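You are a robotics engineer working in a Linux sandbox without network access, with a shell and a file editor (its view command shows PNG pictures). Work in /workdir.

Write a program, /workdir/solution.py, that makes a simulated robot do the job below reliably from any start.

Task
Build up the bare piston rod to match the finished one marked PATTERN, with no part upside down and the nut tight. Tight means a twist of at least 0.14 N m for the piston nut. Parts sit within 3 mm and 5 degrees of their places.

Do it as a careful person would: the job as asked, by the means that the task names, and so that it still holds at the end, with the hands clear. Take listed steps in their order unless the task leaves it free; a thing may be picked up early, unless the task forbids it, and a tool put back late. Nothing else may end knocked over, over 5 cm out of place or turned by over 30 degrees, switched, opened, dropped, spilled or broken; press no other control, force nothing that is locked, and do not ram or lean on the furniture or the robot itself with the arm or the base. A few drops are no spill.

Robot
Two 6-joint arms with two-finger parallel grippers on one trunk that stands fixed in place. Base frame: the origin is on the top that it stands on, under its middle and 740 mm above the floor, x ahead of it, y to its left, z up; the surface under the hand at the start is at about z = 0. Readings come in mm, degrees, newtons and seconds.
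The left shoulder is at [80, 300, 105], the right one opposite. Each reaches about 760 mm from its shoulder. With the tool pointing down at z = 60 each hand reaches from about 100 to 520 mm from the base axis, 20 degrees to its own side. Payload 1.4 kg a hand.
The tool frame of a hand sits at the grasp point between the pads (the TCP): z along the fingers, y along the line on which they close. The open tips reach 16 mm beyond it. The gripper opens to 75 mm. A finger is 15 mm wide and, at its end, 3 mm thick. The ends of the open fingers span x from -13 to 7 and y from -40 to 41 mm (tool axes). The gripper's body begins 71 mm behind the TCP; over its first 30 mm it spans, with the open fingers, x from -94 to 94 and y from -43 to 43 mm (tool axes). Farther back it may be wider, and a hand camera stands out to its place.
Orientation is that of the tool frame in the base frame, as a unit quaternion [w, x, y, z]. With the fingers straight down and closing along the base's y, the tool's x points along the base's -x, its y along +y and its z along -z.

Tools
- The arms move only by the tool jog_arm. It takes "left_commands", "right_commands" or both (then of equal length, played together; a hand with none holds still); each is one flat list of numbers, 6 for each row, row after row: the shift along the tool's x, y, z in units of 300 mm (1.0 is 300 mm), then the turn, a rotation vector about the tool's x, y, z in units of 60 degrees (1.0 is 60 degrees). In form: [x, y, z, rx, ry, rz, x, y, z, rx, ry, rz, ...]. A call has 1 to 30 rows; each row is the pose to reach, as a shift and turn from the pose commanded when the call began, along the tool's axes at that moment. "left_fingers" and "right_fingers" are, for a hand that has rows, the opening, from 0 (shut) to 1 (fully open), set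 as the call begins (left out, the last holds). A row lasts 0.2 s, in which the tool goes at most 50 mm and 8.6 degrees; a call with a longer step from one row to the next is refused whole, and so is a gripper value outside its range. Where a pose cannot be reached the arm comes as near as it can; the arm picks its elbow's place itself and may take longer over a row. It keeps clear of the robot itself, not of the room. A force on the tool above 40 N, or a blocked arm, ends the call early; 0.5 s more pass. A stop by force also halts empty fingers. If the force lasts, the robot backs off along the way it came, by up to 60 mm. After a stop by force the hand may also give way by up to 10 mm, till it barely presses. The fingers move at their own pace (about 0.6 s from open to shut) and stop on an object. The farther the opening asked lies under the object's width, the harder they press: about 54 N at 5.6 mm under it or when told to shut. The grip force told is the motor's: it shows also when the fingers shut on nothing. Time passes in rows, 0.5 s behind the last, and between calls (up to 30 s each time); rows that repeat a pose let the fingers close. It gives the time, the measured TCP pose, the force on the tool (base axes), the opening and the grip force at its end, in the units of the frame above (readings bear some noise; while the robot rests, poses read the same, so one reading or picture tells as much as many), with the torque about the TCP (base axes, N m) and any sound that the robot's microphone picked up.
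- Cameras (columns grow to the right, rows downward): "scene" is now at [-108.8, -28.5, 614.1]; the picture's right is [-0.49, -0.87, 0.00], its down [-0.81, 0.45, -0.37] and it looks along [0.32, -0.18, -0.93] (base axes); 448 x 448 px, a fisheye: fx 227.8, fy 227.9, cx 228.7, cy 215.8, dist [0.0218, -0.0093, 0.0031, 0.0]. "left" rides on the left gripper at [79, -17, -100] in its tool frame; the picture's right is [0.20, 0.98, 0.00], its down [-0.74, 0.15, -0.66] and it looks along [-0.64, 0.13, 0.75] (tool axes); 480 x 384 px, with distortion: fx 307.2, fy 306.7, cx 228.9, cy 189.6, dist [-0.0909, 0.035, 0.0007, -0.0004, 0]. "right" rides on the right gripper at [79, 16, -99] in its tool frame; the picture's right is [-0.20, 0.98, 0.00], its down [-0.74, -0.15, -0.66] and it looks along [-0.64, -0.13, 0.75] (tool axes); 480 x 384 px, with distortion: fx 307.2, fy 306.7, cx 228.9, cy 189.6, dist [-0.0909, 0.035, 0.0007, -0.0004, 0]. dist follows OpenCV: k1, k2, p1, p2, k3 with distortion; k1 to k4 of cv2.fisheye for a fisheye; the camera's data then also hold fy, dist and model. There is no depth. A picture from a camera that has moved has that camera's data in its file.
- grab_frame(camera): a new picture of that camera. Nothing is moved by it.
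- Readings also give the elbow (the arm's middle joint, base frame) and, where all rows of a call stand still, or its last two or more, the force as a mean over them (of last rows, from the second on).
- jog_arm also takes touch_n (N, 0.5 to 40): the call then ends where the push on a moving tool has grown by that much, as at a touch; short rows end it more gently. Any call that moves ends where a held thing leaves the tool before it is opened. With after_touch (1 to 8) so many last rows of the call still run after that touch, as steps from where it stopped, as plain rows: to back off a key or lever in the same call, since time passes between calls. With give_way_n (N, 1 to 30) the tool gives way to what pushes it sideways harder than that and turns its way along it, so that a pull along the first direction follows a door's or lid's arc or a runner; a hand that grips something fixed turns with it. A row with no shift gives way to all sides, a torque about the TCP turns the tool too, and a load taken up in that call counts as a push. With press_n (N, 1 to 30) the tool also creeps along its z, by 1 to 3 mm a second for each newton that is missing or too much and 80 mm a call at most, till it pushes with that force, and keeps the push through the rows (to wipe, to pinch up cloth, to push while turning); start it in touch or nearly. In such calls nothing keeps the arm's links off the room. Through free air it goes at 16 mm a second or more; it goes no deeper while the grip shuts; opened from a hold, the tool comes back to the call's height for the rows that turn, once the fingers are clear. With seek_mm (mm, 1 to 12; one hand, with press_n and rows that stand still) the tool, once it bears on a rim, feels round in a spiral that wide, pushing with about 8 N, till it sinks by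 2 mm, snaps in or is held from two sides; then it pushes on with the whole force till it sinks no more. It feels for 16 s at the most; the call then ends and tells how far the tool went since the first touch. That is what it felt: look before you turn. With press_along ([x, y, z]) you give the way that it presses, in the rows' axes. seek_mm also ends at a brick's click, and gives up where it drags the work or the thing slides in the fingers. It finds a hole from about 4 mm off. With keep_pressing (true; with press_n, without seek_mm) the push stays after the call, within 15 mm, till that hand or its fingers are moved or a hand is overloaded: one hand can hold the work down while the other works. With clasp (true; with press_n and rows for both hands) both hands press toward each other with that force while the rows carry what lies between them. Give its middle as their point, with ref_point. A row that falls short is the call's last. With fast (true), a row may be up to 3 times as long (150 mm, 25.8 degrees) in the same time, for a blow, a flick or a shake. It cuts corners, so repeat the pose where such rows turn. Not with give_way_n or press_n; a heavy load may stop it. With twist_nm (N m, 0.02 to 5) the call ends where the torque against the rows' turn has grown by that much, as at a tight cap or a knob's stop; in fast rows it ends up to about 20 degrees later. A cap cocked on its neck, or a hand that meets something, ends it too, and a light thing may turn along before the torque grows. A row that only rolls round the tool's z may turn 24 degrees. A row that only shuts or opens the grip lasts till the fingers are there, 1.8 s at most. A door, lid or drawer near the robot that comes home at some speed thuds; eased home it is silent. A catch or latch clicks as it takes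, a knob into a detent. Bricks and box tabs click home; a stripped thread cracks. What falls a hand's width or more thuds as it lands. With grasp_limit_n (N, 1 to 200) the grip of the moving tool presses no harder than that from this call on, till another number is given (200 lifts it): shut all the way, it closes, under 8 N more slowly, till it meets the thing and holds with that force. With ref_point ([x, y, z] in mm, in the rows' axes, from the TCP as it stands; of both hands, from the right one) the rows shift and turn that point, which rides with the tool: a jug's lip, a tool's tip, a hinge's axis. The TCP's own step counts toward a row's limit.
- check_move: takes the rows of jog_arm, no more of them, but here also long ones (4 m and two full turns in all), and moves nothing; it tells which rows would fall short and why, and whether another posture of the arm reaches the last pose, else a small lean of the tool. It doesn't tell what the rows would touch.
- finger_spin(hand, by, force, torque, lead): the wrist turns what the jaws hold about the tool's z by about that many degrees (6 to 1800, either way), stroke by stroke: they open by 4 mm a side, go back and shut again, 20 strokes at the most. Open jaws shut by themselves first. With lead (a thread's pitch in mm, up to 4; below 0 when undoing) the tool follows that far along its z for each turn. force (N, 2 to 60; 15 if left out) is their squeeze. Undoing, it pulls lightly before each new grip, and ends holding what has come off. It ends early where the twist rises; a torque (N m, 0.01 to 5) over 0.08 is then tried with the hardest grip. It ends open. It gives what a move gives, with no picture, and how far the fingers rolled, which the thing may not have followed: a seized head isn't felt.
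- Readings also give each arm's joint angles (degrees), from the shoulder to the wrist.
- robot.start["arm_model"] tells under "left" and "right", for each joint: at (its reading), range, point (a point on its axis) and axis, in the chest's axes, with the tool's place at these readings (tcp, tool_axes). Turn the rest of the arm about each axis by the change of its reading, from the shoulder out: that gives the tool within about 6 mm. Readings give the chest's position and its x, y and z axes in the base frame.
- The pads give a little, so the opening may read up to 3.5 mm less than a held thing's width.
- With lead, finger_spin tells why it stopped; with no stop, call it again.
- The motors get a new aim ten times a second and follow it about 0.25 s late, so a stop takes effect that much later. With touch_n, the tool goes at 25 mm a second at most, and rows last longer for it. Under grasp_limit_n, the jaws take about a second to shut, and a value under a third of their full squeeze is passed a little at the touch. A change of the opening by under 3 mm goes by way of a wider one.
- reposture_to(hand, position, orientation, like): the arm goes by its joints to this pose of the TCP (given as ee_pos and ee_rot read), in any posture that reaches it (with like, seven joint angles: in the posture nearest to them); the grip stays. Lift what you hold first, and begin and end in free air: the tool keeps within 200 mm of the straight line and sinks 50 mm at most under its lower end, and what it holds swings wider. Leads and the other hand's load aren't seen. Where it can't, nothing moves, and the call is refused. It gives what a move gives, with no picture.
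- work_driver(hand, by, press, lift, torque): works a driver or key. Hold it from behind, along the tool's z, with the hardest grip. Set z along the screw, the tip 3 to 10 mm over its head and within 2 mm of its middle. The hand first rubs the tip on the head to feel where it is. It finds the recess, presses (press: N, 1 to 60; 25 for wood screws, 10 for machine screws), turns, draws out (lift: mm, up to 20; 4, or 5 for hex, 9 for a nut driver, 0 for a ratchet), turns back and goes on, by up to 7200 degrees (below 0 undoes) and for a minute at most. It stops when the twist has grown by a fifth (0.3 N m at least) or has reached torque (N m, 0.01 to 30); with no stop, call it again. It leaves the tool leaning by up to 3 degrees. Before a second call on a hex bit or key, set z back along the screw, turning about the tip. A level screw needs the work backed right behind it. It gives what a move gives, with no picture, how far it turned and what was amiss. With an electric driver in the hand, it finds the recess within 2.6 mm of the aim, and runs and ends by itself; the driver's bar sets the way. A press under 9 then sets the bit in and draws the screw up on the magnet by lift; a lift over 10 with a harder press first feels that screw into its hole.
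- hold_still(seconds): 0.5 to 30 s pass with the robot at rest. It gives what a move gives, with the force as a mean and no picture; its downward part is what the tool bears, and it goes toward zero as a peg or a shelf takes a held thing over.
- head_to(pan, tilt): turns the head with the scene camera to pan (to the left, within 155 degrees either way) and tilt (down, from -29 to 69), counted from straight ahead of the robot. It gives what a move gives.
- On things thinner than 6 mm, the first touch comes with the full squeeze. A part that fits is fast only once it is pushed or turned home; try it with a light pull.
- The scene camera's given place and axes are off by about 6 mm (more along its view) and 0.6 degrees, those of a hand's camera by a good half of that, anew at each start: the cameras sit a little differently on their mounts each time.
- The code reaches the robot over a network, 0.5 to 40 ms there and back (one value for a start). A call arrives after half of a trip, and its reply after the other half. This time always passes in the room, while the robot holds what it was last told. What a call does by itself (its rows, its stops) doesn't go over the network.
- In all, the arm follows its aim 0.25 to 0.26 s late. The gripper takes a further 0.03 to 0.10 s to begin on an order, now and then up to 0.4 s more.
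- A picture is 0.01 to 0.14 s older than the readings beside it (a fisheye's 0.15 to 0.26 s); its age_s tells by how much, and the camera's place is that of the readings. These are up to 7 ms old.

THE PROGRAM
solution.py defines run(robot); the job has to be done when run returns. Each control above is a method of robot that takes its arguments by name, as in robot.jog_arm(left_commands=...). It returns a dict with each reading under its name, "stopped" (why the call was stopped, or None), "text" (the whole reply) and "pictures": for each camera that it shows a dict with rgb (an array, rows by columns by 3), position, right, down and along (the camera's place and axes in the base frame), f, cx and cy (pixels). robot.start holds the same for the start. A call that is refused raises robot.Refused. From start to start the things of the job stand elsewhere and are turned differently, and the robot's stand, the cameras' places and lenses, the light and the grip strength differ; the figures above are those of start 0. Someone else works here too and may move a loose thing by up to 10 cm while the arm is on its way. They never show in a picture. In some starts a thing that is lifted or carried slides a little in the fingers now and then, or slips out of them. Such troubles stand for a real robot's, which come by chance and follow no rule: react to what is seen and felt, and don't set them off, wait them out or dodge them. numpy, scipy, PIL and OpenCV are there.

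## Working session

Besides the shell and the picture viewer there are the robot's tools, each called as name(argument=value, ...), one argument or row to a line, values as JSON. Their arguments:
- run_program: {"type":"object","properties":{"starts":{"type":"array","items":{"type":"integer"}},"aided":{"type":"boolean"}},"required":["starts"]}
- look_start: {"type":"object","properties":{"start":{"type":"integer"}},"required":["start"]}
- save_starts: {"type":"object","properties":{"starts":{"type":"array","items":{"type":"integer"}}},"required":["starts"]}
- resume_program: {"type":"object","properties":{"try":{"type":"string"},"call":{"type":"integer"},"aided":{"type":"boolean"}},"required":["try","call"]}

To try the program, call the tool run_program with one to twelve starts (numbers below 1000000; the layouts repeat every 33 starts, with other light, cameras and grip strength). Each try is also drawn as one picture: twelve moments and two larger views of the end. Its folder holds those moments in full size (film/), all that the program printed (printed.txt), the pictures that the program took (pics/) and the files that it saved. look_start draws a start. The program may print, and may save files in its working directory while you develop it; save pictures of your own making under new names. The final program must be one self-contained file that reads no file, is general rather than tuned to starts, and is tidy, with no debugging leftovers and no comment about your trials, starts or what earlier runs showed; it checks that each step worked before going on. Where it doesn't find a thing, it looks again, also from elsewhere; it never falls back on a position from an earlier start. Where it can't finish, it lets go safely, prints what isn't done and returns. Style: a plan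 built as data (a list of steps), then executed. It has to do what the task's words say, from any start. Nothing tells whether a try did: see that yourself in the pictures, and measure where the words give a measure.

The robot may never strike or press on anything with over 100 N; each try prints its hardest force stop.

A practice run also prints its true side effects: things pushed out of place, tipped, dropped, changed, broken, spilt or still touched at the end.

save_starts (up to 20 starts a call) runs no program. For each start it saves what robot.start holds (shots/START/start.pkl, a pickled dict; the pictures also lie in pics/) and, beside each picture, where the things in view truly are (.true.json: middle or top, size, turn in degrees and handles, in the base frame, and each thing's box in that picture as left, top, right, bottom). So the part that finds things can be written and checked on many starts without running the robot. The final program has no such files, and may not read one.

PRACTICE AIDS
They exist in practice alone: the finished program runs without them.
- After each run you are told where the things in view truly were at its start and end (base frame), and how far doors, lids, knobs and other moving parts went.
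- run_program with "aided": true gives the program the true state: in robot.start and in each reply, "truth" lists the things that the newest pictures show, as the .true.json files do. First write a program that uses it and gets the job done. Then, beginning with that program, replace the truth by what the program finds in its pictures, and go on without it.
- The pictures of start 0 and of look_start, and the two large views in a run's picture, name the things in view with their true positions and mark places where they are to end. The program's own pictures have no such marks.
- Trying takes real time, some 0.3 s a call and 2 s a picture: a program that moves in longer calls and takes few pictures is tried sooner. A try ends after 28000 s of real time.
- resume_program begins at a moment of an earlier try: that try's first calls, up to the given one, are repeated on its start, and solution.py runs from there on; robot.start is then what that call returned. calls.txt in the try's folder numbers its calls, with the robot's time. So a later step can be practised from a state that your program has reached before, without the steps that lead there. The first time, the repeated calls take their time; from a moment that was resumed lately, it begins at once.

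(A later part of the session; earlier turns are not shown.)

```bash
cd /workdir && cat src/p2c_parts.py src/p3_arm.py src/p4_motion.py
```

```text
# ------------------------------------------------------------------- the parts

class Part:
    """A part with a bore. Its frame lies in its middle, with z up as it sits on the rod."""

    def __init__(self, name, steps, bore, mouth, foot, pinch, flats=False, lines=(), chamfer=0.4):
        """`steps` are (radius, height) from below; `foot` is the height of its lower face on the rod."""
        self.name, self.flats, self.pinch, self.chamfer = name, flats, pinch, chamfer
        self.height = sum(height for _, height in steps)
        self.radius = max(radius for radius, _ in steps)
        self.width = 2 * steps[-1][0] * (np.cos(np.pi / 6) if flats else 1)
        self.hole = (bore + mouth) / 2
        self.seat = foot + self.height / 2
        self.ledge = SHOULDER if bore > 10 else THREAD_FOOT if bore > 6.5 else ROD_TOP
        levels = np.cumsum([0] + [height for _, height in steps]) - self.height / 2
        self.steps = [(radius, z0, z1) for (radius, _), z0, z1 in zip(steps, levels, levels[1:])]
        self.shape = self.added_to(Shape(1.2 if flats else 2), 0).bored(bore, mouth, self.height / 2)
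        for radius, z in lines:
            self.shape.circle(radius, z)
        self.spins = turn("z", [0, 20, -20] if flats else [0])
        self.on_end = [shift(z=self.height / 2) @ turn("x", flip) for flip in (0, 180)[:len(steps)]]
        tilted = turn("y", 90 + np.degrees(np.arctan2(steps[0][0] - steps[-1][0], steps[-1][1])))
        self.on_side = shift(z=-apply(tilted, [self.width / 2, 0, self.height / 2])[2]) @ tilted @ turn("z", 30 * flats)

    def added_to(self, shape, z):
        for index, (radius, z0, z1) in enumerate(self.steps):
            if self.flats:
                shape.prism(polygon(radius - self.chamfer, 6), z + z0, z + z1)
            else:
                shape.cylinder(radius, z + z0, z + z1, (index == 0, True), chamfer=self.chamfer)
        return shape

    def block(self, pose):
        lean = np.hypot(*pose[:2, 2])
        half = lean * self.height / 2 * (lean > 0.3)
        along = shift(*pose[:3, 3]) @ turn("z", heading(pose[:, [2]]))
        return block(along, half=(half, 0), radius=self.radius, z=(0, 2 * pose[2, 3]))

    def balls(self):
        """Balls that cover the part, in its own frame."""
        size = min(6.0, self.height / 2)
        rim = polygon(self.radius - size * 0.8, 4 + int(self.radius / 4))
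        return np.array([(x, y, z, size * 1.2) for x, y in rim for z in {size - self.height / 2, self.height / 2 - size}])


GLAND = Part("gland", [(27, 14), (23, 22)], 10.2, 11.6, foot=52, pinch=(15, 3), lines=[(14, -18), (23, 4.6), (23, 8.7)])
TUBE = Part("stop tube", [(17, 30)], 10.4, 10.4, foot=88, pinch=(6.5, 2), chamfer=0)
PISTON = Part("piston", [(23, 26)], 6.8, 8.0, foot=142, pinch=(7, 2), lines=[(23, z) for z in (-10.4, -6, -4, 4, 6, 10.4)])
RING = Part("cushion ring", [(13, 12)], 6.8, 7.4, foot=168, pinch=(5, 10))
NUT = Part("nut", [(10.95, 18)], 6.0, 6.7, foot=180, pinch=(6, 7), flats=True)
PARTS = (GLAND, TUBE, PISTON, RING, NUT)


def sightings(view):
    """Where a picture seems to show parts standing on the table: (score, part, top's middle), best first."""
    corners = view.at_height(np.array([[0, 0], [0, 1], [1, 0], [1, 1]]) * view.size, 0)[:, :2]
    low, high = np.array([(-120, -720), (680, 520)])
    if not view.fisheye:
        low, high = np.maximum(low, corners.min(0) - 40), np.minimum(high, corners.max(0) + 40)
    found = []
    for part in PARTS if np.all(high - low > 80) else ():
        table = TableMap(view, part.height, low, high)
        radius = part.radius * (0.94 if part.flats else 1)
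        hole = table.roundness([table.light], part.hole + 1.5 * (part is GLAND))
        if part is RING:
            face = table.mean(table.grey * (table.light < 0.3), lambda x, y: np.abs(np.hypot(x, y) - 10) < 2, radius)
            score = np.cbrt(table.roundness([table.light, table.grey], radius, 2) * hole ** 2) * np.clip(1.5 - face / 0.3, 0, 1)
        else:
            score = np.sqrt(np.max([table.roundness([-table.grey], r) for r in {radius, part.width / 2}], 0) * hole)
        for cell in np.argwhere((score == cv2.dilate(score, np.ones((11, 11)))) & (score > 0.42)):
            found.append((float(score[tuple(cell)]), part, np.r_[table.low + table.step * cell, part.height]))
    return sorted(found, key=lambda sighting: -sighting[0])


def fit_on_table(view, part, starts):
    return max((fit_edges([view], part.shape, start, (5, 5, 2, 0.4, 0.4, 15), (3, 2, 1.5, 1.5)) for start in starts),
               key=lambda fit: fit.quality)


def standing(view, part, top):
    """The best fit of a part that stands on the table with its top about there."""
    return fit_on_table(view, part, [shift(*top[:2]) @ stance @ spin for stance in part.on_end for spin in part.spins])


def lying(view, part, allowed):
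    """The likeliest fits of a part on its side, anywhere in the picture where allowed(points) holds."""
    height, candidates = part.on_side[2, 3], []
    pixels = np.array(list(itertools.product(*(np.arange(45, size - 30, 65) for size in view.size))))
    pixels = pixels[view.shows(pixels)]
    for pixel, spot in zip(pixels, view.at_height(pixels, height)):
        for yaw in range(0, 180 * len(part.on_end), 12) if np.linalg.norm(spot - view.pose[:3, 3]) < 360 else ():
            stance = turn("z", yaw) @ part.on_side
            offset, score = best_shift(view, *outline_in(view, part.shape, shift(*spot[:2]) @ stance)[1:], 36)
            candidates.append((score, shift(*view.at_height(pixel + offset, height)[0, :2]) @ stance))
    poses = (pose for _, pose in sorted(candidates, key=lambda candidate: -candidate[0]) if allowed(pose[:3, 3]))
    fits = [fit_on_table(view, part, [pose]) for pose in itertools.islice(poses, 16)]
    return [fit for fit in fits if fit.seen > 0.8 and allowed(fit.pose[:3, 3])]


# ---------------------------------------------------------------- kinematics

UPPER_ARM, FOREARM, WRIST, ELBOW_BEND = 264.0, 252.2, 74.0, 13.77
WRIST_TO_TCP = (44.0, 0.0, 166.4)
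FINGER_TIP = 16.0
FULL_OPENING = 75.0
FINGER_HULL = np.array([(1, 0, 18), (-6, 0, 18), (1, 3, 18), (-6, 3, 18), (5, 25, -52), (7, 25, -64), (7, 0, -60),
                        (-95, 0, -70), (-95, 15, -70)], float)
RACK_HULL = np.array(list(itertools.product((-100, 9), (-65, 65), (-70, -85))), float)
SOFTNESS = np.array([0, 0.02, 0.02, 0.2, 0.42, 1.07])


def link_frames(sign, q):
    """Upper arm, forearm, wrist and tool for joint angles (..., 6); sign is 1 on the left."""
    q = np.moveaxis(np.asarray(q, float), -1, 0)
    upper = shift(60, 300 * sign, 105) @ turn("z", -sign * q[0]) @ shift(x=20) @ turn("y", q[1])
    fore = upper @ shift(z=UPPER_ARM) @ turn("y", q[2] - ELBOW_BEND)
    wrist = fore @ shift(z=FOREARM) @ turn("y", q[3] + ELBOW_BEND) @ shift(z=WRIST)
    tool = wrist @ turn("x", -sign * (q[4] - 90)) @ turn("z", -sign * q[5]) @ shift(*WRIST_TO_TCP)
    return upper, fore, wrist, tool


def joint_angles(sign, T):
    """The inverse of link_frames' tool pose; NaN where it is too far."""
    w = T[..., :3, 3] - T[..., :3, :3] @ WRIST_TO_TCP - [60, 300 * sign, 105]
    base = np.arctan2(w[..., 1], w[..., 0])
    R = turn("z", -np.degrees(base)) @ T
    lean = (np.arctan2(R[..., 0, 2], R[..., 2, 2]) + 0.8) % (2 * np.pi) - 0.8
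    out = np.hypot(w[..., 0], w[..., 1]) - 20 - WRIST * np.sin(lean)
    high = w[..., 2] - WRIST * np.cos(lean)
    cos = (out ** 2 + high ** 2 - UPPER_ARM ** 2 - FOREARM ** 2) / (2 * UPPER_ARM * FOREARM)
    bend = np.arccos(np.where(np.abs(cos) < 0.96, cos, np.nan))
    shoulder = np.arctan2(out, high) - np.arctan2(FOREARM * np.sin(bend), UPPER_ARM + FOREARM * np.cos(bend))
    q = np.stack([-sign * base, shoulder, bend, lean - shoulder - bend,
                  sign * np.arcsin(np.clip(R[..., 1, 2], -1, 1)), -sign * np.arctan2(R[..., 1, 0], R[..., 1, 1])], -1)
    return np.degrees(q) + [0, 0, ELBOW_BEND, -ELBOW_BEND, 90, 0]


def sag(sign, q):
    """The degrees by which the hand's weight bends each joint."""
    heights = (link_frames(sign, q[..., None, :] + np.eye(7, 6))[3] @ [-26, -2 * sign, -94, 1])[..., 2]
    return SOFTNESS * (heights[..., 6:] - heights[..., :6])


def hand_balls(sign, gap):
    """Balls (x, y, z, radius) that cover a hand, in its tool frame."""
    finger = [(0, 1, 12, 4), (-2, 2, 4, 6), (-6, 3, -6, 9), (-5, 5, -22, 11), (-22, 4, -20, 10), (-6, 9, -42, 13),
              (-26, 8, -40, 12), (-44, 7, -40, 11), (-64, 8, -52, 11)]
    balls = [(x, s * (gap / 2 + y), z, r) for x, y, z, r in finger for s in (-1, 1)]
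    balls += [(x, y, -77, 14) for x in (-7, -27, -47, -67, -87) for y in (-44, -22, 0, 22, 44)]
    balls += [(-44, 0, z, 32) for z in (-105, -140, -175)] + [(-90, 0, -97, 16)]
    balls += [(x, -sign * x / 5, -124 + x / 10, 9) for x in (0, 20, 40, 60)] + [(83, -17 * sign, -111, 21)]
    return np.array(balls, float)


def arm_balls(sign, q, gap, load=()):
    """Centres (..., n, 3) and radii of the balls on an arm; the upper arm's come first."""
    upper = [(0, 0, z, 40) for z in (50, 100, 150, 200)] + [(0, 0, UPPER_ARM, 58)]
    fore = [(-55, 0, z, 36) for z in (60, 110, 160)] + [(-35, 0, 210, 36), (0, 0, FOREARM, 42)]
    wrist = [(-72, 0, 5, 42), (-30, 0, -35, 36)]
    hand = np.vstack([hand_balls(sign, gap), np.reshape(load, (-1, 4))])
    groups = [np.array(g, float) for g in (upper, fore, wrist, hand)]
    centres = [g[:, :3] @ np.swapaxes(T[..., :3, :3], -1, -2) + T[..., None, :3, 3]
               for g, T in zip(groups, link_frames(sign, q))]
    return np.concatenate(centres, -2), np.concatenate([g[:, 3] for g in groups])


# ------------------------------------------------------------ room and motion

MM_PER_DEGREE = np.array([6.5, 6.5, 5.0, 4.0, 3.0, 2.0])
ROW_UNITS = np.array([300, 300, 300, 60, 60, 60])
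TRANSIT_MARGIN = 28.0


def block(pose, x=0.0, half=(0, 0), radius=0.0, z=(0, 0)):
    """An upright obstacle: a rectangle, `x` ahead of `pose`, widened by `radius`."""
    return [*apply(pose, [x, 0, 0])[:2], np.radians(heading(pose)), *half, radius, *z]


def distances(blocks, centres, radii):
    """From each ball (..., n) to each block (last axis)."""
    x, y, yaw, hx, hy, radius, z0, z1 = np.transpose(blocks)
    dx, dy, z = centres[..., :1] - x, centres[..., 1:2] - y, centres[..., 2:]
    u, v = np.abs(dx * np.cos(yaw) + dy * np.sin(yaw)) - hx, np.abs(dy * np.cos(yaw) - dx * np.sin(yaw)) - hy
    flat = np.hypot(u.clip(0), v.clip(0)) + np.maximum(u, v).clip(None, 0) - radius
    high = np.maximum(z0 - z, z - z1)
    return np.hypot(flat.clip(0), high.clip(0)) + np.maximum(flat, high).clip(None, 0) - radii[:, None]


def ball_gap(centres, radii, others, other_radii):
    apart = np.sqrt(np.maximum((centres ** 2).sum(-1)[..., None] + (others ** 2).sum(-1)[..., None, :]
                               - 2 * centres @ np.swapaxes(others, -1, -2), 0))
    return (apart - radii[:, None] - other_radii).min((-1, -2))


class Room:
    """What is known of the table: the two stands, the loose parts and those on the rod."""

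    def __init__(self, stand, pattern):
        self.stand, self.pattern = stand, pattern
        self.loose, self.last_seen = {}, {}
        self.seated = []
        self.maybe_on_rod = None

    def blocks(self, without=()):
        """The obstacles; "clutter" is the layer over the table in which an unseen part may lie."""
        stand, pattern, post = self.stand, self.pattern, np.eye(4)
        found = [block(stand, half=(40, 50), z=(0, 10)), block(stand, half=(24, 20), z=(0, 44)),
                 block(pattern, -6, (46, 52), z=(0, 36)), block(pattern, radius=27, z=(0, 90)),
                 block(pattern, radius=23, z=(0, 169)), block(pattern, radius=13, z=(0, 197)),
                 block(pattern, 455, (300, 900), z=(0, 80)), block(pattern, 540, (300, 900), z=(0, 260)),
                 block(post, radius=26, z=(0, 720)), block(post, half=(30, 30), z=(0, 45)), block(post, radius=50, z=(0, 14))]
        for y in (300, -300):
            found += [block(shift(60, y), half=(39, 111), z=(0, 62)), block(shift(54, y), radius=63, z=(0, 138))]
        if "table" not in without:
            found.append(block(post, half=(2000, 2000), z=(-500, 0 if "clutter" in without else 36)))
        if "rod" not in without:
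            found += [block(stand, radius=10, z=(0, SHOULDER)), block(stand, radius=7, z=(0, ROD_TOP))]
            found += [block(stand, radius=p.radius, z=(p.seat - p.height / 2, p.seat + p.height / 2)) for p in self.seated]
        return np.array(found + [p.block(pose) for p, pose in self.loose.items() if p not in without])

    def free_around(self, points, without=()):
        """The distance from points to the nearest thing on the table."""
        return distances(self.blocks(("table", *without)), np.reshape(points, (-1, 3)), np.zeros(1)).min(1)

    def in_sight(self, eyes, targets, without=()):
        """Whether the lines from eyes to targets are free, but for things that stand at the target."""
        eyes, targets = np.broadcast_arrays(np.atleast_2d(eyes), targets)
        blocks = self.blocks(("table", *without))
        room = distances(blocks, np.linspace(eyes, 0.1 * eyes + 0.9 * targets, 30), np.zeros(1)).min(0)
        return np.all((room > 8) | (np.linalg.norm(blocks[:, :2] - targets[:, None, :2], axis=2) < 10), 1)

    def forget(self, part):
        self.last_seen[part] = self.loose.pop(part)[:3, 3]


class Arm:
    """One arm: what its readings truly mean, where it can go, and how it gets there."""

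    def __init__(self, rig, side):
        self.rig, self.side = rig, side
        self.sign = 1 if side == "left" else -1
        self.limits = np.delete(rig.robot.start["arm_model"][side]["range"], 2, 0).T
        self.given_mount = inv(self.read_pose) @ View(rig.robot.start["pictures"][side]).given_pose
        self.mount, self.offsets = self.given_mount, np.zeros(6)
        self.rest = shift(230, self.sign * 420, 250) @ aim(self.sign * 35, 35)
        self.part, self.held, self.stance = None, np.eye(4), np.eye(4)
        self.shunned = []

    def reading(self, name):
        return self.rig.state[f"{self.side}_{name}"]

    @property
    def other(self):
        return self.rig.arms[SIDES[1 - SIDES.index(self.side)]]

    @property
    def gap(self):
        return self.reading("finger_gap")

    @property
    def read_pose(self):
        T = shift(*self.reading("ee_pos"))
        T[:3, :3] = Rotation.from_quat(np.roll(self.reading("ee_rot"), -1)).as_matrix()
        return T

    @property
    def read_joints(self):
        return np.delete(self.reading("joint angles"), 2)

    @property
    def joints(self):
        return self.read_joints + self.offsets + sag(self.sign, self.read_joints)

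    @property
    def pose(self):
        return self.tool_at(self.joints) @ inv(self.tool_at(self.read_joints)) @ self.read_pose

    @property
    def load(self):
        """The held part's balls in the tool frame."""
        if self.part is None:
            return ()
        balls = self.part.balls()
        return np.c_[apply(self.held, balls[:, :3]), balls[:, 3]]

    def tool_at(self, q):
        return link_frames(self.sign, q)[3]

    def joints_for(self, poses):
        return joint_angles(self.sign, poses)

    def slack(self, q):
        """Degrees left before a joint stop or a posture that was not reached; negative where out of reach."""
        least = np.minimum(q - self.offsets - self.limits[0], self.limits[1] + self.offsets - q).min(-1)
        for posture in self.shunned:
            least = np.minimum(least, 3 * (np.linalg.norm(q - posture, axis=-1) - 8))
        return np.nan_to_num(least, nan=-90)

    def clearance(self, q, gap=None, without=(), loaded=True, other=None):
        """The least distance between this arm, at joint angles (n, 6), and anything else."""
        centres, radii = arm_balls(self.sign, np.nan_to_num(q), self.gap if gap is None else gap, self.load if loaded else ())
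        least = distances(self.rig.room.blocks(without), centres[:, 5:], radii[5:]).min((1, 2))
        least = np.minimum(least, ball_gap(centres[:, 12:], radii[12:], centres[:, :4], radii[:4]) + 5)
        if "other arm" not in without:
            arm = self.other
            balls = arm_balls(arm.sign, arm.joints, arm.gap, arm.load) if other is None else arm_balls(arm.sign, other, 75)
            least = np.minimum(least, ball_gap(centres, radii, *balls))
        return least

    def comfort(self, ways, gap, without=()):
        """Rates ways (n, steps, 4, 4) by their joint slack and clearance, the other arm resting; negative: no go."""
        q = self.joints_for(ways)
        slack = np.where(np.abs(np.diff(q, axis=1)).max((1, 2), initial=0) < 100, self.slack(q).min(1), -90)
        rating = np.minimum(slack - 1.5, 0)
        free = np.flatnonzero(slack > 1.5)
        if len(free):
            room = self.clearance(q[free].reshape(-1, 6), gap, without, False, self.joints_for_rest_of_other())
            room = room.reshape(len(free), -1).min(1) - 3
            rating[free] = np.where(room > 0, 2 / (1 / np.minimum(slack[free] - 1.5, 15) + 1 / room.clip(1e-6, 20)), room)
        return rating

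    def joints_for_rest_of_other(self):
        return self.other.joints_for(self.other.rest)

    def route(self, goal):
        """Joint angles to pass on the way to `goal`: the shortest way that keeps well clear."""
        start, rng = self.joints, self.rig.rng
        floor = min(*self.clearance(np.array([start, goal])), 12.0) - 2
        for count in (130, 260, 400):
            along = rng.random((4 * count, 1)).clip(0.25, 0.75) * 2 - 0.5
            scatter = rng.normal(size=(4 * count, 6)) * rng.uniform(10, 1.3 * count, (4 * count, 1)) / MM_PER_DEGREE
            nodes = start + along * (goal - start) + scatter
            nodes = nodes[self.slack(nodes) > 3]
            room = self.clearance(nodes)
            nodes = nodes[room > floor + 4][np.argsort(-np.minimum(room[room > floor + 4], TRANSIT_MARGIN), kind="stable")]
            way = self.way_through(np.vstack([start, goal, rng.permutation(nodes[:2 * count])[:count]]), floor)
            if way is not None:
                return way
        raise NoWay(f"the {self.side} arm finds no clear way")

    def way_through(self, nodes, floor):
        """The cheapest way from the first node to the second; legs are tested only when they come in question."""
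        lengths = np.linalg.norm((nodes[:, None] - nodes) * MM_PER_DEGREE, axis=2)
        costs, tested, best = lengths + 40, set(), (1e6, None)
        for _ in range(250):
            total, before = dijkstra(costs, indices=0, return_predecessors=True)
            if total[1] * 1.05 > best[0]:
                break
            way = [1]
            while way[0] != 0:
                way.insert(0, before[way[0]])
            for i, j in set(zip(way, way[1:])) - tested:
                room = self.clearance(np.linspace(nodes[i], nodes[j], 3 + int(lengths[i, j] / 14)))
                pinch = np.mean((1 - room / TRANSIT_MARGIN).clip(0) ** 2)
                costs[i, j] = costs[j, i] = costs[i, j] + 12 * pinch * lengths[i, j] + 1e7 * (room.min() < floor)
                tested |= {(i, j), (j, i)}
            best = min(best, (costs[way[:-1], way[1:]].sum(), nodes[way[1:]]), key=lambda option: option[0])
        return best[1]

    def jog(self, poses, **options):
        """Run through true poses, one for each row; gives the reason if the robot stopped early."""
        q = self.joints_for(np.asarray(poses))
        if np.isnan(q).any():
            raise Trouble(f"the {self.side} hand cannot reach that far")
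        read = self.tool_at(q - self.offsets - sag(self.sign, q - self.offsets))
        while len(read):
            read = np.concatenate([line_of(self.read_pose, read[0], 16), read[1:]])
            if self.send(to_vector(inv(self.read_pose) @ read[:30]) / ROW_UNITS, **options):
                break
            read = read[30:]
        return self.rig.state["stopped"]

    def send(self, rows, **options):
        return self.rig.call("jog_arm", **{f"{self.side}_commands": np.ravel(rows).tolist()}, **options)["stopped"]

    def glide(self, pose, step=8.0):
        """Go to a pose in a straight line."""
        stopped = self.jog(line_of(self.pose, pose, step))
        if stopped:
            raise Trouble(f"the {self.side} arm was stopped: {stopped}")

    def settle(self, pose, within=0.8, tries=5):
        """Go to a pose and take out what the soft joints leave over."""
        for _ in range(tries):
            self.glide(pose)
            if self.miss(pose) < within or np.linalg.norm(self.reading("force")) > 15:
                break
        self.expect(pose, 4)

    def miss(self, pose):
        return np.linalg.norm(to_vector(inv(pose) @ self.pose).reshape(2, 3), axis=1).max()

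    def expect(self, pose, within):
        if self.miss(pose) > within:
            self.shunned = self.shunned[-2:] + [self.joints_for(pose)]
            raise Trouble(f"the {self.side} hand fell short by {self.miss(pose):.0f} mm")

    def press_down(self, force, **options):
        self.send(np.zeros((5, 6)), press_n=force, press_along=(-self.pose[2, :3]).tolist(), **options)

    def withdraw(self):
        """Leave a tight place by the straight way that gains the most room."""
        pose, best = self.pose, (self.clearance(self.joints[None])[0], None)
        if best[0] > 15:
            return
        for direction in unit([UP, UP - pose[:3, 2], -pose[:3, 2]]):
            way = shift(*np.outer(direction, np.arange(0, 181, 6))) @ pose
            q = self.joints_for(way)
            room = np.minimum(self.clearance(q), TRANSIT_MARGIN)
            room[np.maximum.accumulate((room < np.maximum.accumulate(room) - 4) | (self.slack(q) < -1))] = -99
            if room.max() > best[0] + 4:
                best = room.max(), way[room.argmax()]
        if best[1] is not None:
            self.glide(best[1], 6)

    def travel(self, pose, fingers=None):
        """Go to a pose by a clear way."""
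        goal = self.joints_for(pose)
        if self.slack(goal) < 0:
            raise NoWay(f"the {self.side} hand cannot reach that pose")
        if fingers is not None and abs(fingers - self.gap) > 3:
            self.set_fingers(fingers)
        pace = 42.0 if self.part is None else 30.0
        way, here = [], self.joints
        for there in self.route(goal):
            fine = self.tool_at(np.linspace(here, there, 21))
            steps = to_vector(inv(fine[:-1]) @ fine[1:])
            size = 20 * max(np.linalg.norm(steps[:, :3], axis=1).max() / pace, np.linalg.norm(steps[:, 3:], axis=1).max() / 7)
            speeds = np.ones(int(size) + 2)
            speeds[[0, -1]] = 0.5
            way += [here + (there - here) * share for share in np.cumsum(speeds) / speeds.sum()]
            here = there
        stopped = self.jog(self.tool_at(np.array(way)))
        if stopped:
            raise Trouble(f"the {self.side} arm was stopped on its way: {stopped}")
        self.expect(pose, 25)

    def park(self):
        if np.abs(to_vector(inv(self.rest) @ self.pose)).max() > 20:
            self.travel(self.rest)

    def set_fingers(self, opening, squeeze=200):
        self.send(np.zeros((1, 6)), grasp_limit_n=squeeze, **{f"{self.side}_fingers": float(opening / FULL_OPENING)})

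    def look(self):
        view = View(self.rig.picture(self.side), self.pose @ self.mount)
        hand = Shape(1)
        for body in [FINGER_HULL * [1, s, 1] + [0, s * self.gap / 2, 0] for s in (-1, 1)] + [RACK_HULL]:
            view.cover(body, self.pose, 7)
            hand.hull(body)
        view.screens.append((hand, self.pose))
        self.rig.eyes.append(view.pose[:3, 3])
        return view

    def viewpoints(self, target, distance, elevation, without=()):
        """Poses, with their joint angles, from which the camera sees the target within these ranges."""
        rng, n = self.rig.rng, 3000
        poses = aim(rng.uniform(-180, 180, n), rng.uniform(-45, 60, n)) @ turn("z", rng.uniform(-25, 25, n))
        cameras = poses @ self.mount
        sight = unit(cameras[:, :3, 2] - 0.25 * cameras[:, :3, 1])
        eyes = target - sight * rng.uniform(*distance, (n, 1))
        poses[:, :3, 3] = eyes - cameras[:, :3, 3]
        q = self.joints_for(poses)
        steep = np.degrees(np.arcsin(-sight[:, 2]))
        good = np.flatnonzero((self.slack(q) > 5) & (steep > elevation[0]) & (steep < elevation[1]))[:400]
        if len(good):
            good = good[(self.clearance(q[good], FULL_OPENING, other=self.joints_for_rest_of_other()) > 35)
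                        & self.rig.room.in_sight(eyes[good], target, without)]
        return poses[good], q[good]


class Rig:
    """The robot with its latest readings."""

    def __init__(self, robot):
        self.robot, self.state = robot, robot.start
        self.arms = {side: Arm(self, side) for side in SIDES}
        self.rng = np.random.default_rng(0)
        self.room = self.calibration = None
        self.eyes = []

    def call(self, control, **arguments):
        try:
            self.state = getattr(self.robot, control)(**arguments)
        except self.robot.Refused as refusal:
            raise Trouble(f"the robot refused a move: {refusal}") from refusal
        return self.state

    def holder(self, part):
        return next((arm for arm in self.arms.values() if arm.part is part), None)

    def picture(self, camera):
        return self.robot.grab_frame(camera=camera)["pictures"][camera]
```

```bash
cd /workdir && cat src/p5_survey.py src/p6_skills.py
```

```text
# ---------------------------------------------------- calibration and searching

STAND = stand_shape(3)


class Calibration:
    """The stand's place and each arm's joint offsets and camera mount that best explain all sights of the stand."""
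    SPREAD = np.r_[20, 20, 3, np.tile([1.5, 0.7, 0.7, 2, 2, 3, 3, 3, 3, 0.4, 0.4, 0.4], 2)]
    FLOOR = np.diag(np.array([0.5, 0.5, 0.5, 0.1, 0.1, 0.1]) ** 2)

    def __init__(self, rig):
        self.rig, self.rough = rig, rig.room.stand
        self.values = np.zeros(len(self.SPREAD))
        self.sights = {arm: [] for arm in rig.arms.values()}

    def unpack(self, values):
        stand = self.rough @ shift(*values[:2]) @ turn("z", values[2])
        return stand, [(arm, own[:6], arm.given_mount @ to_pose(own[6:]))
                       for arm, own in zip(self.sights, values[3:].reshape(2, 12))]

    def misfit(self, values):
        stand, arms = self.unpack(values)
        terms = [values / self.SPREAD]
        for arm, offsets, mount in arms:
            if self.sights[arm]:
                q, rounding, seen, weight = map(np.array, zip(*self.sights[arm]))
                off = to_vector(inv(arm.tool_at(q + offsets) @ rounding @ mount @ seen) @ stand)
                terms.append((weight @ off[..., None]).ravel())
        return np.concatenate(terms)

    def add(self, arm, view, fit):
        self.sights[arm].append((arm.joints - arm.offsets, inv(arm.tool_at(arm.read_joints)) @ arm.read_pose,
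                                 inv(view.pose) @ fit.pose, np.linalg.cholesky(inv(fit.covariance + self.FLOOR)).T))
        self.values = least_squares(self.misfit, self.values, loss="soft_l1", f_scale=3).x
        self.rig.room.stand, arms = self.unpack(self.values)
        for arm, offsets, mount in arms:
            arm.offsets, arm.mount = offsets, mount


def look_over_table(rig, pan=0.0):
    if abs(rig.state["head pan, tilt"][0] - pan) + abs(rig.state["head pan, tilt"][1] - 62) > 2:
        rig.call("head_to", pan=pan, tilt=62)
    return View(rig.picture("scene"))


def find_the_stands(rig):
    for pan in (0, -30, 30):
        view = look_over_table(rig, pan)
        try:
            stand, pattern = find_stands(view)
        except Trouble:
            continue
        stand = fit_edges([view], stand_shape(4), stand, (10, 10, 0.1, 0.1, 0.1, 6), (2, 1.5, 1.5)).pose
        rig.room = Room(shift(*stand[:2, 3]) @ turn("z", heading(stand)), pattern)
        rig.calibration = Calibration(rig)
        return
    raise Trouble("the rod and the PATTERN are not both in view")


def calibrate(rig, side, count=7):
    """Look at the stand from postures that differ as much as they can."""
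    arm = rig.arms[side]
    arm.other.park()
    sights = rig.calibration.sights[arm]
    poses, joints = arm.viewpoints(rig.room.stand[:3, 3] + 70 * UP, (200, 300), (25, 90))
    apart = 1000 - np.linalg.norm(joints - arm.joints, axis=1)
    for _ in range(min(2 * count, len(poses))):
        choice = apart.argmax()
        apart = np.minimum(apart, np.linalg.norm((joints - joints[choice]) * [1, 1, 1, 1, 1, 0.5], axis=1))
        try:
            arm.travel(poses[choice], FULL_OPENING)
        except NoWay:
            continue
        view = arm.look()
        start = search(view, STAND, rig.room.stand, 55, (-6, -3, 0, 3, 6), (-15, 0, 15))
        fit = fit_edges([view], STAND, start, (30, 30, 30, 8, 8, 8), (5, 4, 3, 2, 1.5, 1.5))
        if fit.quality > 0.55:
            rig.calibration.add(arm, view, fit)
        if len(sights) >= count:
            return
    raise Trouble(f"the {arm.side} camera does not see the stand well")


def view_of(rig, target, distance, elevation, without=()):
    """A free hand's picture of a point, from about this elevation and from a new side; None if no hand gets there."""
    options = []
    for arm in rig.arms.values():
        if arm.part is None:
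            poses, joints = arm.viewpoints(target, distance, (0.6 * elevation, 1.5 * elevation), without)
            eyes = (poses @ arm.mount)[:, :3, 3]
            steep = np.degrees(np.arcsin(unit(eyes - target)[:, 2]))
            costs = np.linalg.norm((joints - arm.joints) * MM_PER_DEGREE, axis=1) + 12 * abs(steep - elevation) - arm.sign * target[1]
            costs += sum(6 * (100 - np.linalg.norm(eyes - eye, axis=1)).clip(0) for eye in rig.eyes[-3:])
            options += [(costs[i], arm, poses[i]) for i in np.argsort(costs)[:2]]
    for _, arm, pose in sorted(options, key=lambda option: option[0]):
        try:
            arm.other.park()
            arm.travel(pose, FULL_OPENING)
        except NoWay:
            continue
        return arm.look()
    return None


def well_seen(room, view, points, radius, without=()):
    """Whether things of this radius at these places on the table would show whole, near and from above."""
    points, eye = np.reshape(points, (-1, 3)), view.pose[:3, 3]
    around = points[:, None] + np.c_[polygon(radius, 8), np.zeros(8)]
    return ((np.linalg.norm(eye - points, axis=1) < 340) & (unit(eye - points)[:, 2] > 0.6)
            & view.shows(view.project(around)).all(1) & room.in_sight(eye, points, without))


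def find_lying(room, view, part):
    def allowed(point):
        return room.free_around(point, (part,))[0] > part.height / 2 and well_seen(room, view, point, 0.7 * part.radius, (part,))[0]

    rated = [(closure(view, part.shape, fit.pose) * fit.quality, fit.pose) for fit in lying(view, part, allowed)]
    merit, pose = max(rated, key=lambda rating: rating[0], default=(0, None))
    debug("lying", part.name, merit, pose is not None and pose[:3, 3])
    return pose if merit > 0.3 else None


def notice(rig, view, wanted=()):
    """Note the loose parts that a hand's picture shows, and forget those that have gone; wanted ones may lie on their side."""
    room, rated, found = rig.room, [], {}
    for score, part, top in sightings(view):
        if score > 0.6 and part not in room.seated and well_seen(room, view, top, 1, PARTS)[0]:
            fit = standing(view, part, top)
            rated.append((score * fit.quality * (fit.seen > 0.8), part, fit.pose))
    for merit, part, pose in sorted(rated, key=lambda rating: -rating[0]):
        if merit > 0.36 and part not in found and all(np.linalg.norm((pose - other)[:2, 3]) > 20 for other in found.values()):
            found[part] = pose
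    room.loose.update(found)
    for part in [part for part in PARTS if part not in found]:
        due = part in room.loose and well_seen(room, view, room.loose[part][:3, 3], part.radius + 8, (part,))[0]
        pose = find_lying(room, view, part) if due or part in wanted else None
        if pose is not None:
            found[part] = room.loose[part] = pose
        elif due:
            room.forget(part)
    return found


def hints(rig, missing):
    """Places where the head's camera shows something like a missing part, the likeliest first."""
    for arm in rig.arms.values():
        arm.park()
    view, room = look_over_table(rig), rig.room
    for arm in rig.arms.values():
        centres, radii = arm_balls(arm.sign, arm.joints, arm.gap)
        view.cover_balls(centres, 0.7 * radii)
    places = []
    for score, part, top in sorted(sightings(view), key=lambda s: -s[0] - 0.15 * (s[1] in missing)):
        known = places + [pose[:3, 3] for pose in room.loose.values()]
        if score > 0.5 and room.free_around(top, PARTS)[0] > 0 and all(np.linalg.norm((top - place)[:2]) > 30 for place in known):
            places.append(top)
    return places[:len(missing) + 2]


def find_parts(rig, wanted=PARTS):
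    """Look where the head's camera hints, then all over the table in widening circles, till these parts are found."""
    room = rig.room

    def missing():
        return [part for part in wanted if part not in room.loose]

    if not missing():
        return
    unseen = np.array(list(itertools.product(range(-80, 601, 40), range(-640, 641, 40), [15.0])))
    unseen = unseen[(room.free_around(unseen) > 10) & (np.hypot(unseen[:, 0] - 60, np.abs(unseen[:, 1]) - 200) < 520)]
    places = hints(rig, missing())
    while missing() and len(unseen):
        if places:
            place = places.pop(0)
        else:
            nearest = np.linalg.norm(unseen - room.last_seen.get(missing()[0], room.stand[:3, 3]), axis=1).argmin()
            apart = np.linalg.norm(unseen - unseen[nearest], axis=1)
            place, unseen = unseen[apart < 100].mean(0), unseen[apart > 45]
        view = view_of(rig, np.r_[place[:2], 15], (200, 260), 82, PARTS)
        if view:
            notice(rig, view, [part for part in missing() if part in room.last_seen or not places])
            unseen = unseen[~well_seen(room, view, unseen, 35)]
        places = [place for place in places if room.free_around(place)[0] > 0]
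    if missing():
        raise Trouble("not found: " + ", ".join(part.name for part in missing()))


# ------------------------------------------------------------- handling parts

LIFT = 70.0
AZIMUTHS = np.arange(0.0, 360.0, 6.0)
PAD_CORNERS = np.array([(-13, 0, 16, 1), (7, 0, 16, 1)], float).T


def grip_on(azimuth, pitch, pinch):
    """The tool's pose in a part's frame; `pinch` is how far over its middle and how far along the fingers."""
    return shift(z=pinch[0]) @ aim(azimuth, pitch) @ shift(x=2, z=-pinch[1])


def opening_for(part):
    return min(2 * part.radius + 18, FULL_OPENING)


def on_end(pose):
    return abs(pose[2, 2]) > 0.7


def tip_height(poses):
    return (poses @ PAD_CORNERS)[..., 2, :].min(-1)


def hover_height(part):
    return ROD_TOP + 12 + part.height / 2


def rod_ways(arm, part, grip):
    """For each turn about the rod, the tool's poses beside its end, over it and down to the seat; and their rating."""
    aside = shift(*unit(-grip[:3, 2] * [1, 1, 0]) * (1.5 * part.radius + 14)) @ shift(z=hover_height(part))
    places = np.array([aside, *shift(z=np.linspace(hover_height(part), part.seat, 4))])
    ways = arm.rig.room.stand @ turn("z", AZIMUTHS)[:, None] @ places @ grip
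    return ways, arm.comfort(ways, part.width + 10, ("rod", "clutter", part))


def held_for_rod(arm):
    """Whether the rod would pass between the fingers and the camera, with the part right way up, and is in reach so."""
    axis = arm.held[:3, 2]
    return 0.25 < axis[0] < 0.94 and axis[2] < 0 and rod_ways(arm, arm.part, inv(arm.held))[1].max() > 0


def grasps(part, pose, pitch, pinch):
    """Tool poses that take a part from the table at this pitch to its axis, jaws level and tips clear of the table."""
    if on_end(pose):
        azimuths = AZIMUTHS[::10] if part.flats else AZIMUTHS
        goals = shift(*pose[:3, 3]) @ grip_on(heading(pose) + azimuths, pitch, pinch)
    else:
        ends = [pose] if part is GLAND else [pose, pose @ turn("x", 180)]
        around = [end @ grip_on(np.arange(0, 360, 2), pitch, pinch) for end in ends]
        goals = np.array([poses[poses[:, 2, 2].argmin()] for poses in around])
    return shift(z=(1.5 - tip_height(goals)).clip(0)) @ goals


@dataclass
class Grasp:
    rating: float
    arm: Arm
    goal: np.ndarray
    pitch: float
    pinch: tuple
    for_rod: bool


def best_grasp(rig, part, pitches, pinch, for_rod=False):
    options = []
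    for arm, pitch in itertools.product(rig.arms.values(), pitches):
        goals = grasps(part, rig.room.loose[part], pitch, pinch)
        rating = arm.comfort(shift(z=[0, 30, LIFT]) @ goals[:, None], opening_for(part), ("table", part))
        here = rating.max()
        later = rod_ways(arm, part, grip_on(0, pitch, pinch))[1].max() if for_rod else here
        options.append(Grasp(min(here, later) + 0.05 * (here + later), arm, goals[rating.argmax()], pitch, pinch, for_rod))
    return max(options, key=lambda grasp: grasp.rating)


def choose_grasp(rig, part):
    """A grasp that leads on to the rod if there is one, else any."""
    pose = rig.room.loose[part]
    if pose[2, 2] < -0.7:
        return best_grasp(rig, part, (-15, 0, 15, 30), (11, 4))
    direct, other = ((-20, -25, -30, -35), (-30, -15, 0, 15, 30)) if on_end(pose) else ((-50, -57, -64), (-75, -90, -105))
    grasp = best_grasp(rig, part, direct, part.pinch, for_rod=True)
    return grasp if grasp.rating > 2.5 else best_grasp(rig, part, other, part.pinch)


def close_on(arm, part, pose):
    """Shut the fingers on a part that lies at this pose."""
    held = inv(arm.pose) @ pose
    if held[2, 2] > 0 and part is not GLAND:
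        held = held @ turn("x", 180)
    width = 2 * part.radius if held[2, 2] > 0.5 else part.width
    arm.set_fingers(0)
    if not width - 5 < arm.gap < width + 3.5:
        raise Trouble(f"the fingers missed the {part.name}")
    axis = held[:3, 2]
    arm.part, arm.held = part, shift(y=-held[1, 3]) @ about(held[:3, 3], swing(axis, axis * [1, 0, 1])) @ held


def let_go(arm, opening):
    arm.set_fingers(opening)
    arm.part = None


def measure_held(arm, view):
    """Fit the held part in a picture of its own hand's camera; it may have slid in the fingers."""
    part, pose = arm.part, arm.pose @ arm.held
    if arm.gap < part.width - 5:
        raise Trouble(f"the {part.name} has left the fingers")
    starts = [*(pose @ part.spins), search(view, part.shape, pose, 25, depths=(-6, 0, 6))]
    fits = [fit_edges([view], part.shape, start, (3, 3, 3, 2.5, 2.5, 2.5 + 8 * part.flats), (6, 4, 3, 2, 1.5, 1.5)) for start in starts]
    fit = max(fits, key=lambda fit: fit.quality - 0.05 * abs((inv(arm.pose) @ fit.pose)[1, 3]))
    held = inv(arm.pose) @ fit.pose
    debug("in hand", part.name, fit.quality, held[:3, 3] - arm.held[:3, 3], round(angle(held[:3, 2], arm.held[:3, 2]), 1), arm.gap)
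    if fit.quality > 0.35 and abs(held[1, 3]) < 3.5:
        arm.held = held


def pick_up(rig, part):
    """Take a part from the table. It may be moved meanwhile, so it is looked at three times on the way down."""
    room, grasp = rig.room, choose_grasp(rig, part)
    arm, opening, gone = grasp.arm, opening_for(part), Trouble(f"the {part.name} is not where it was")
    debug("pick", part.name, arm.side, grasp.rating, grasp.pitch, room.loose[part][:3, 3], room.loose[part][:3, 2])

    def goal_at(pose):
        goals = grasps(part, pose, grasp.pitch, grasp.pinch)
        misses = np.linalg.norm(to_vector(inv(grasp.goal) @ goals), axis=1)
        if misses.min() > 28 or abs(pose[2, 2] - planned[2, 2]) > 0.5:
            raise gone
        return goals[misses.argmin()]

    def seen_again(pose):
        fit = fit_edges([arm.look()], part.shape, pose, (3, 3, 2, 0.5, 0.5, 5), (6, 4, 3, 2, 1.5))
        debug("   seen again", fit.quality, (fit.pose - pose)[:3, 3], arm.reading("force"))
        if fit.quality < 0.3 or np.linalg.norm((fit.pose - pose)[:2, 3]) > 5:
            raise gone
        return fit.pose

    planned = room.loose[part]
    if grasp.rating <= 0:
        room.forget(part)
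        raise Trouble(f"no hand gets at the {part.name}")
    arm.other.park()
    arm.travel(shift(z=LIFT) @ grasp.goal, FULL_OPENING)
    pose = notice(rig, arm.look(), [part]).get(part)
    if pose is None:
        room.forget(part) if part in room.loose else None
        raise gone
    goal = goal_at(pose)
    if arm.comfort((shift(z=[0, 30]) @ goal)[None], opening, ("table", part))[0] < -1.4:
        raise Trouble(f"something is in the way of taking the {part.name}")
    arm.settle(shift(z=2 * pose[2, 3] + 10 - tip_height(goal)) @ goal, 2)
    arm.set_fingers(opening)
    pose = seen_again(pose)
    arm.settle(goal_at(pose))
    pose = seen_again(pose)
    room.forget(part)
    close_on(arm, part, pose)
    arm.stance = shift(*-pose[:2, 3]) @ arm.pose @ arm.held
    arm.glide(shift(z=LIFT) @ goal, 6)
    measure_held(arm, arm.look())


def set_down(arm):
    """Put the held part on a free place of the table, if possible one from where it can be taken for the rod."""
    rig, part, n = arm.rig, arm.part, 600
    places = shift(rig.rng.uniform(150, 430, n), rig.rng.uniform(-330, 330, n)) @ turn("z", rig.rng.uniform(0, 360, n)) @ arm.stance
    rating = arm.comfort(shift(z=[0, 30, LIFT]) @ (places @ inv(arm.held))[:, None], opening_for(part), ("table",))
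    rating = np.minimum(rating, rig.room.free_around(places[:, :3, 3]) - part.radius - 35)
    options = []
    for place in places[np.argsort(-rating)[:min(8, np.sum(rating > 0))]]:
        rig.room.loose[part] = place
        grasp = choose_grasp(rig, part)
        options.append((grasp.rating + 100 * grasp.for_rod, place))
        del rig.room.loose[part]
    if not options:
        raise Trouble(f"there is no free place for the {part.name}")
    place = max(options, key=lambda option: option[0])[1]
    debug("set down", part.name, place[:3, 3], [round(o[0], 1) for o in options])
    arm.other.park()
    arm.travel(shift(z=LIFT) @ place @ inv(arm.held))
    measure_held(arm, arm.look())
    arm.settle(shift(z=14) @ place @ inv(arm.held), 1.5)
    arm.jog(line_of(arm.pose, shift(z=-2) @ place @ inv(arm.held), 2), touch_n=6)
    let_go(arm, opening_for(part))
    arm.glide(shift(z=LIFT) @ arm.pose)
    rig.room.loose[part] = place


def choose_handover(giver, taker):
    """Where the giver holds the gland out, and the taker's grip on it, fingers crossed."""
    rng, n, best = giver.rig.rng, 6000, (0, None, None)
    places = shift(rng.uniform(130, 430, n), rng.uniform(-220, 220, n), rng.uniform(110, 330, n))
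    glands = places @ turn("z", rng.uniform(-180, 180, n)) @ turn("y", rng.uniform(40, 140, n)) @ turn("z", rng.uniform(-180, 180, n))
    giving = glands[:, None] @ inv(giver.held) @ shift(z=[0, -45])
    reached = giver.slack(giver.joints_for(giving)).min(1) > 8
    glands, giving = glands[reached], giving[reached]
    for cross in (90, -90):
        grip = grip_on(heading(inv(giver.held)[:, [1]]) - 90 + cross, -50, (12, 3))
        taking = glands[:, None] @ shift(z=[0, 45]) @ grip
        for i in np.flatnonzero(taker.slack(taker.joints_for(taking)).min(1) > 8)[:150]:
            ways = [(giver, giver.joints_for(giving[i])), (taker, taker.joints_for(taking[i]))]
            room = min(arm.clearance(q, FULL_OPENING, ("other arm",)).min() for arm, q in ways)
            balls = [arm_balls(arm.sign, q[0], 66) for arm, q in ways]
            apart = ball_gap(balls[0][0][:12], balls[0][1][:12], *balls[1]), ball_gap(balls[1][0][:12], balls[1][1][:12], *balls[0])
            rating = min(min(arm.slack(q).min() for arm, q in ways), 20) + min(room, *apart, 40) - glands[i, 2, 3] / 15
            if min(room, *apart) > 20 and rating > best[0]:
                best = rating, giving[i, 0], grip
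    if best[1] is None:
        raise Trouble("the hands find no place to meet")
    debug("handover", best[0], (best[1] @ giver.held)[:3, 3])
    return best[1:]


def hand_over(giver):
    """Pass the gland to the other hand, which takes it by its other end."""
    taker = giver.other
    taker.park()
    offer, grip = choose_handover(giver, taker)
    giver.travel(offer)
    measure_held(giver, giver.look())
    gland = giver.pose @ giver.held
    taker.travel(gland @ shift(z=45) @ grip, FULL_OPENING)
    for back in (14, 0):
        view = taker.look()
        fit = fit_edges([view], GLAND.shape, search(view, GLAND.shape, gland, 25), (5, 5, 5, 1.5, 1.5, 1.5), (5, 4, 3, 2, 1.5))
        debug("taker sees", fit.quality, to_vector(inv(gland) @ fit.pose))
        if fit.quality < 0.3:
            raise Trouble("the gland is not seen in the other hand")
        gland = fit.pose
        taker.settle(gland @ shift(z=back) @ grip)
    close_on(taker, GLAND, gland)
    taker.stance = GLAND.on_end[0]
    let_go(giver, FULL_OPENING)
    giver.glide(giver.pose @ shift(z=-45))
    measure_held(taker, taker.look())


def fetch(rig, part):
    """Get a part into a hand, in a grip that suits the rod; gives that arm."""
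    for _ in range(6):
        arm = rig.holder(part)
        if arm is None:
            find_parts(rig, [part])
            pick_up(rig, part)
        elif held_for_rod(arm):
            return arm
        elif part is GLAND and arm.held[2, 2] > 0.5:
            hand_over(arm)
        else:
            set_down(arm)
    raise Trouble(f"no grip on the {part.name} suits the rod")
```

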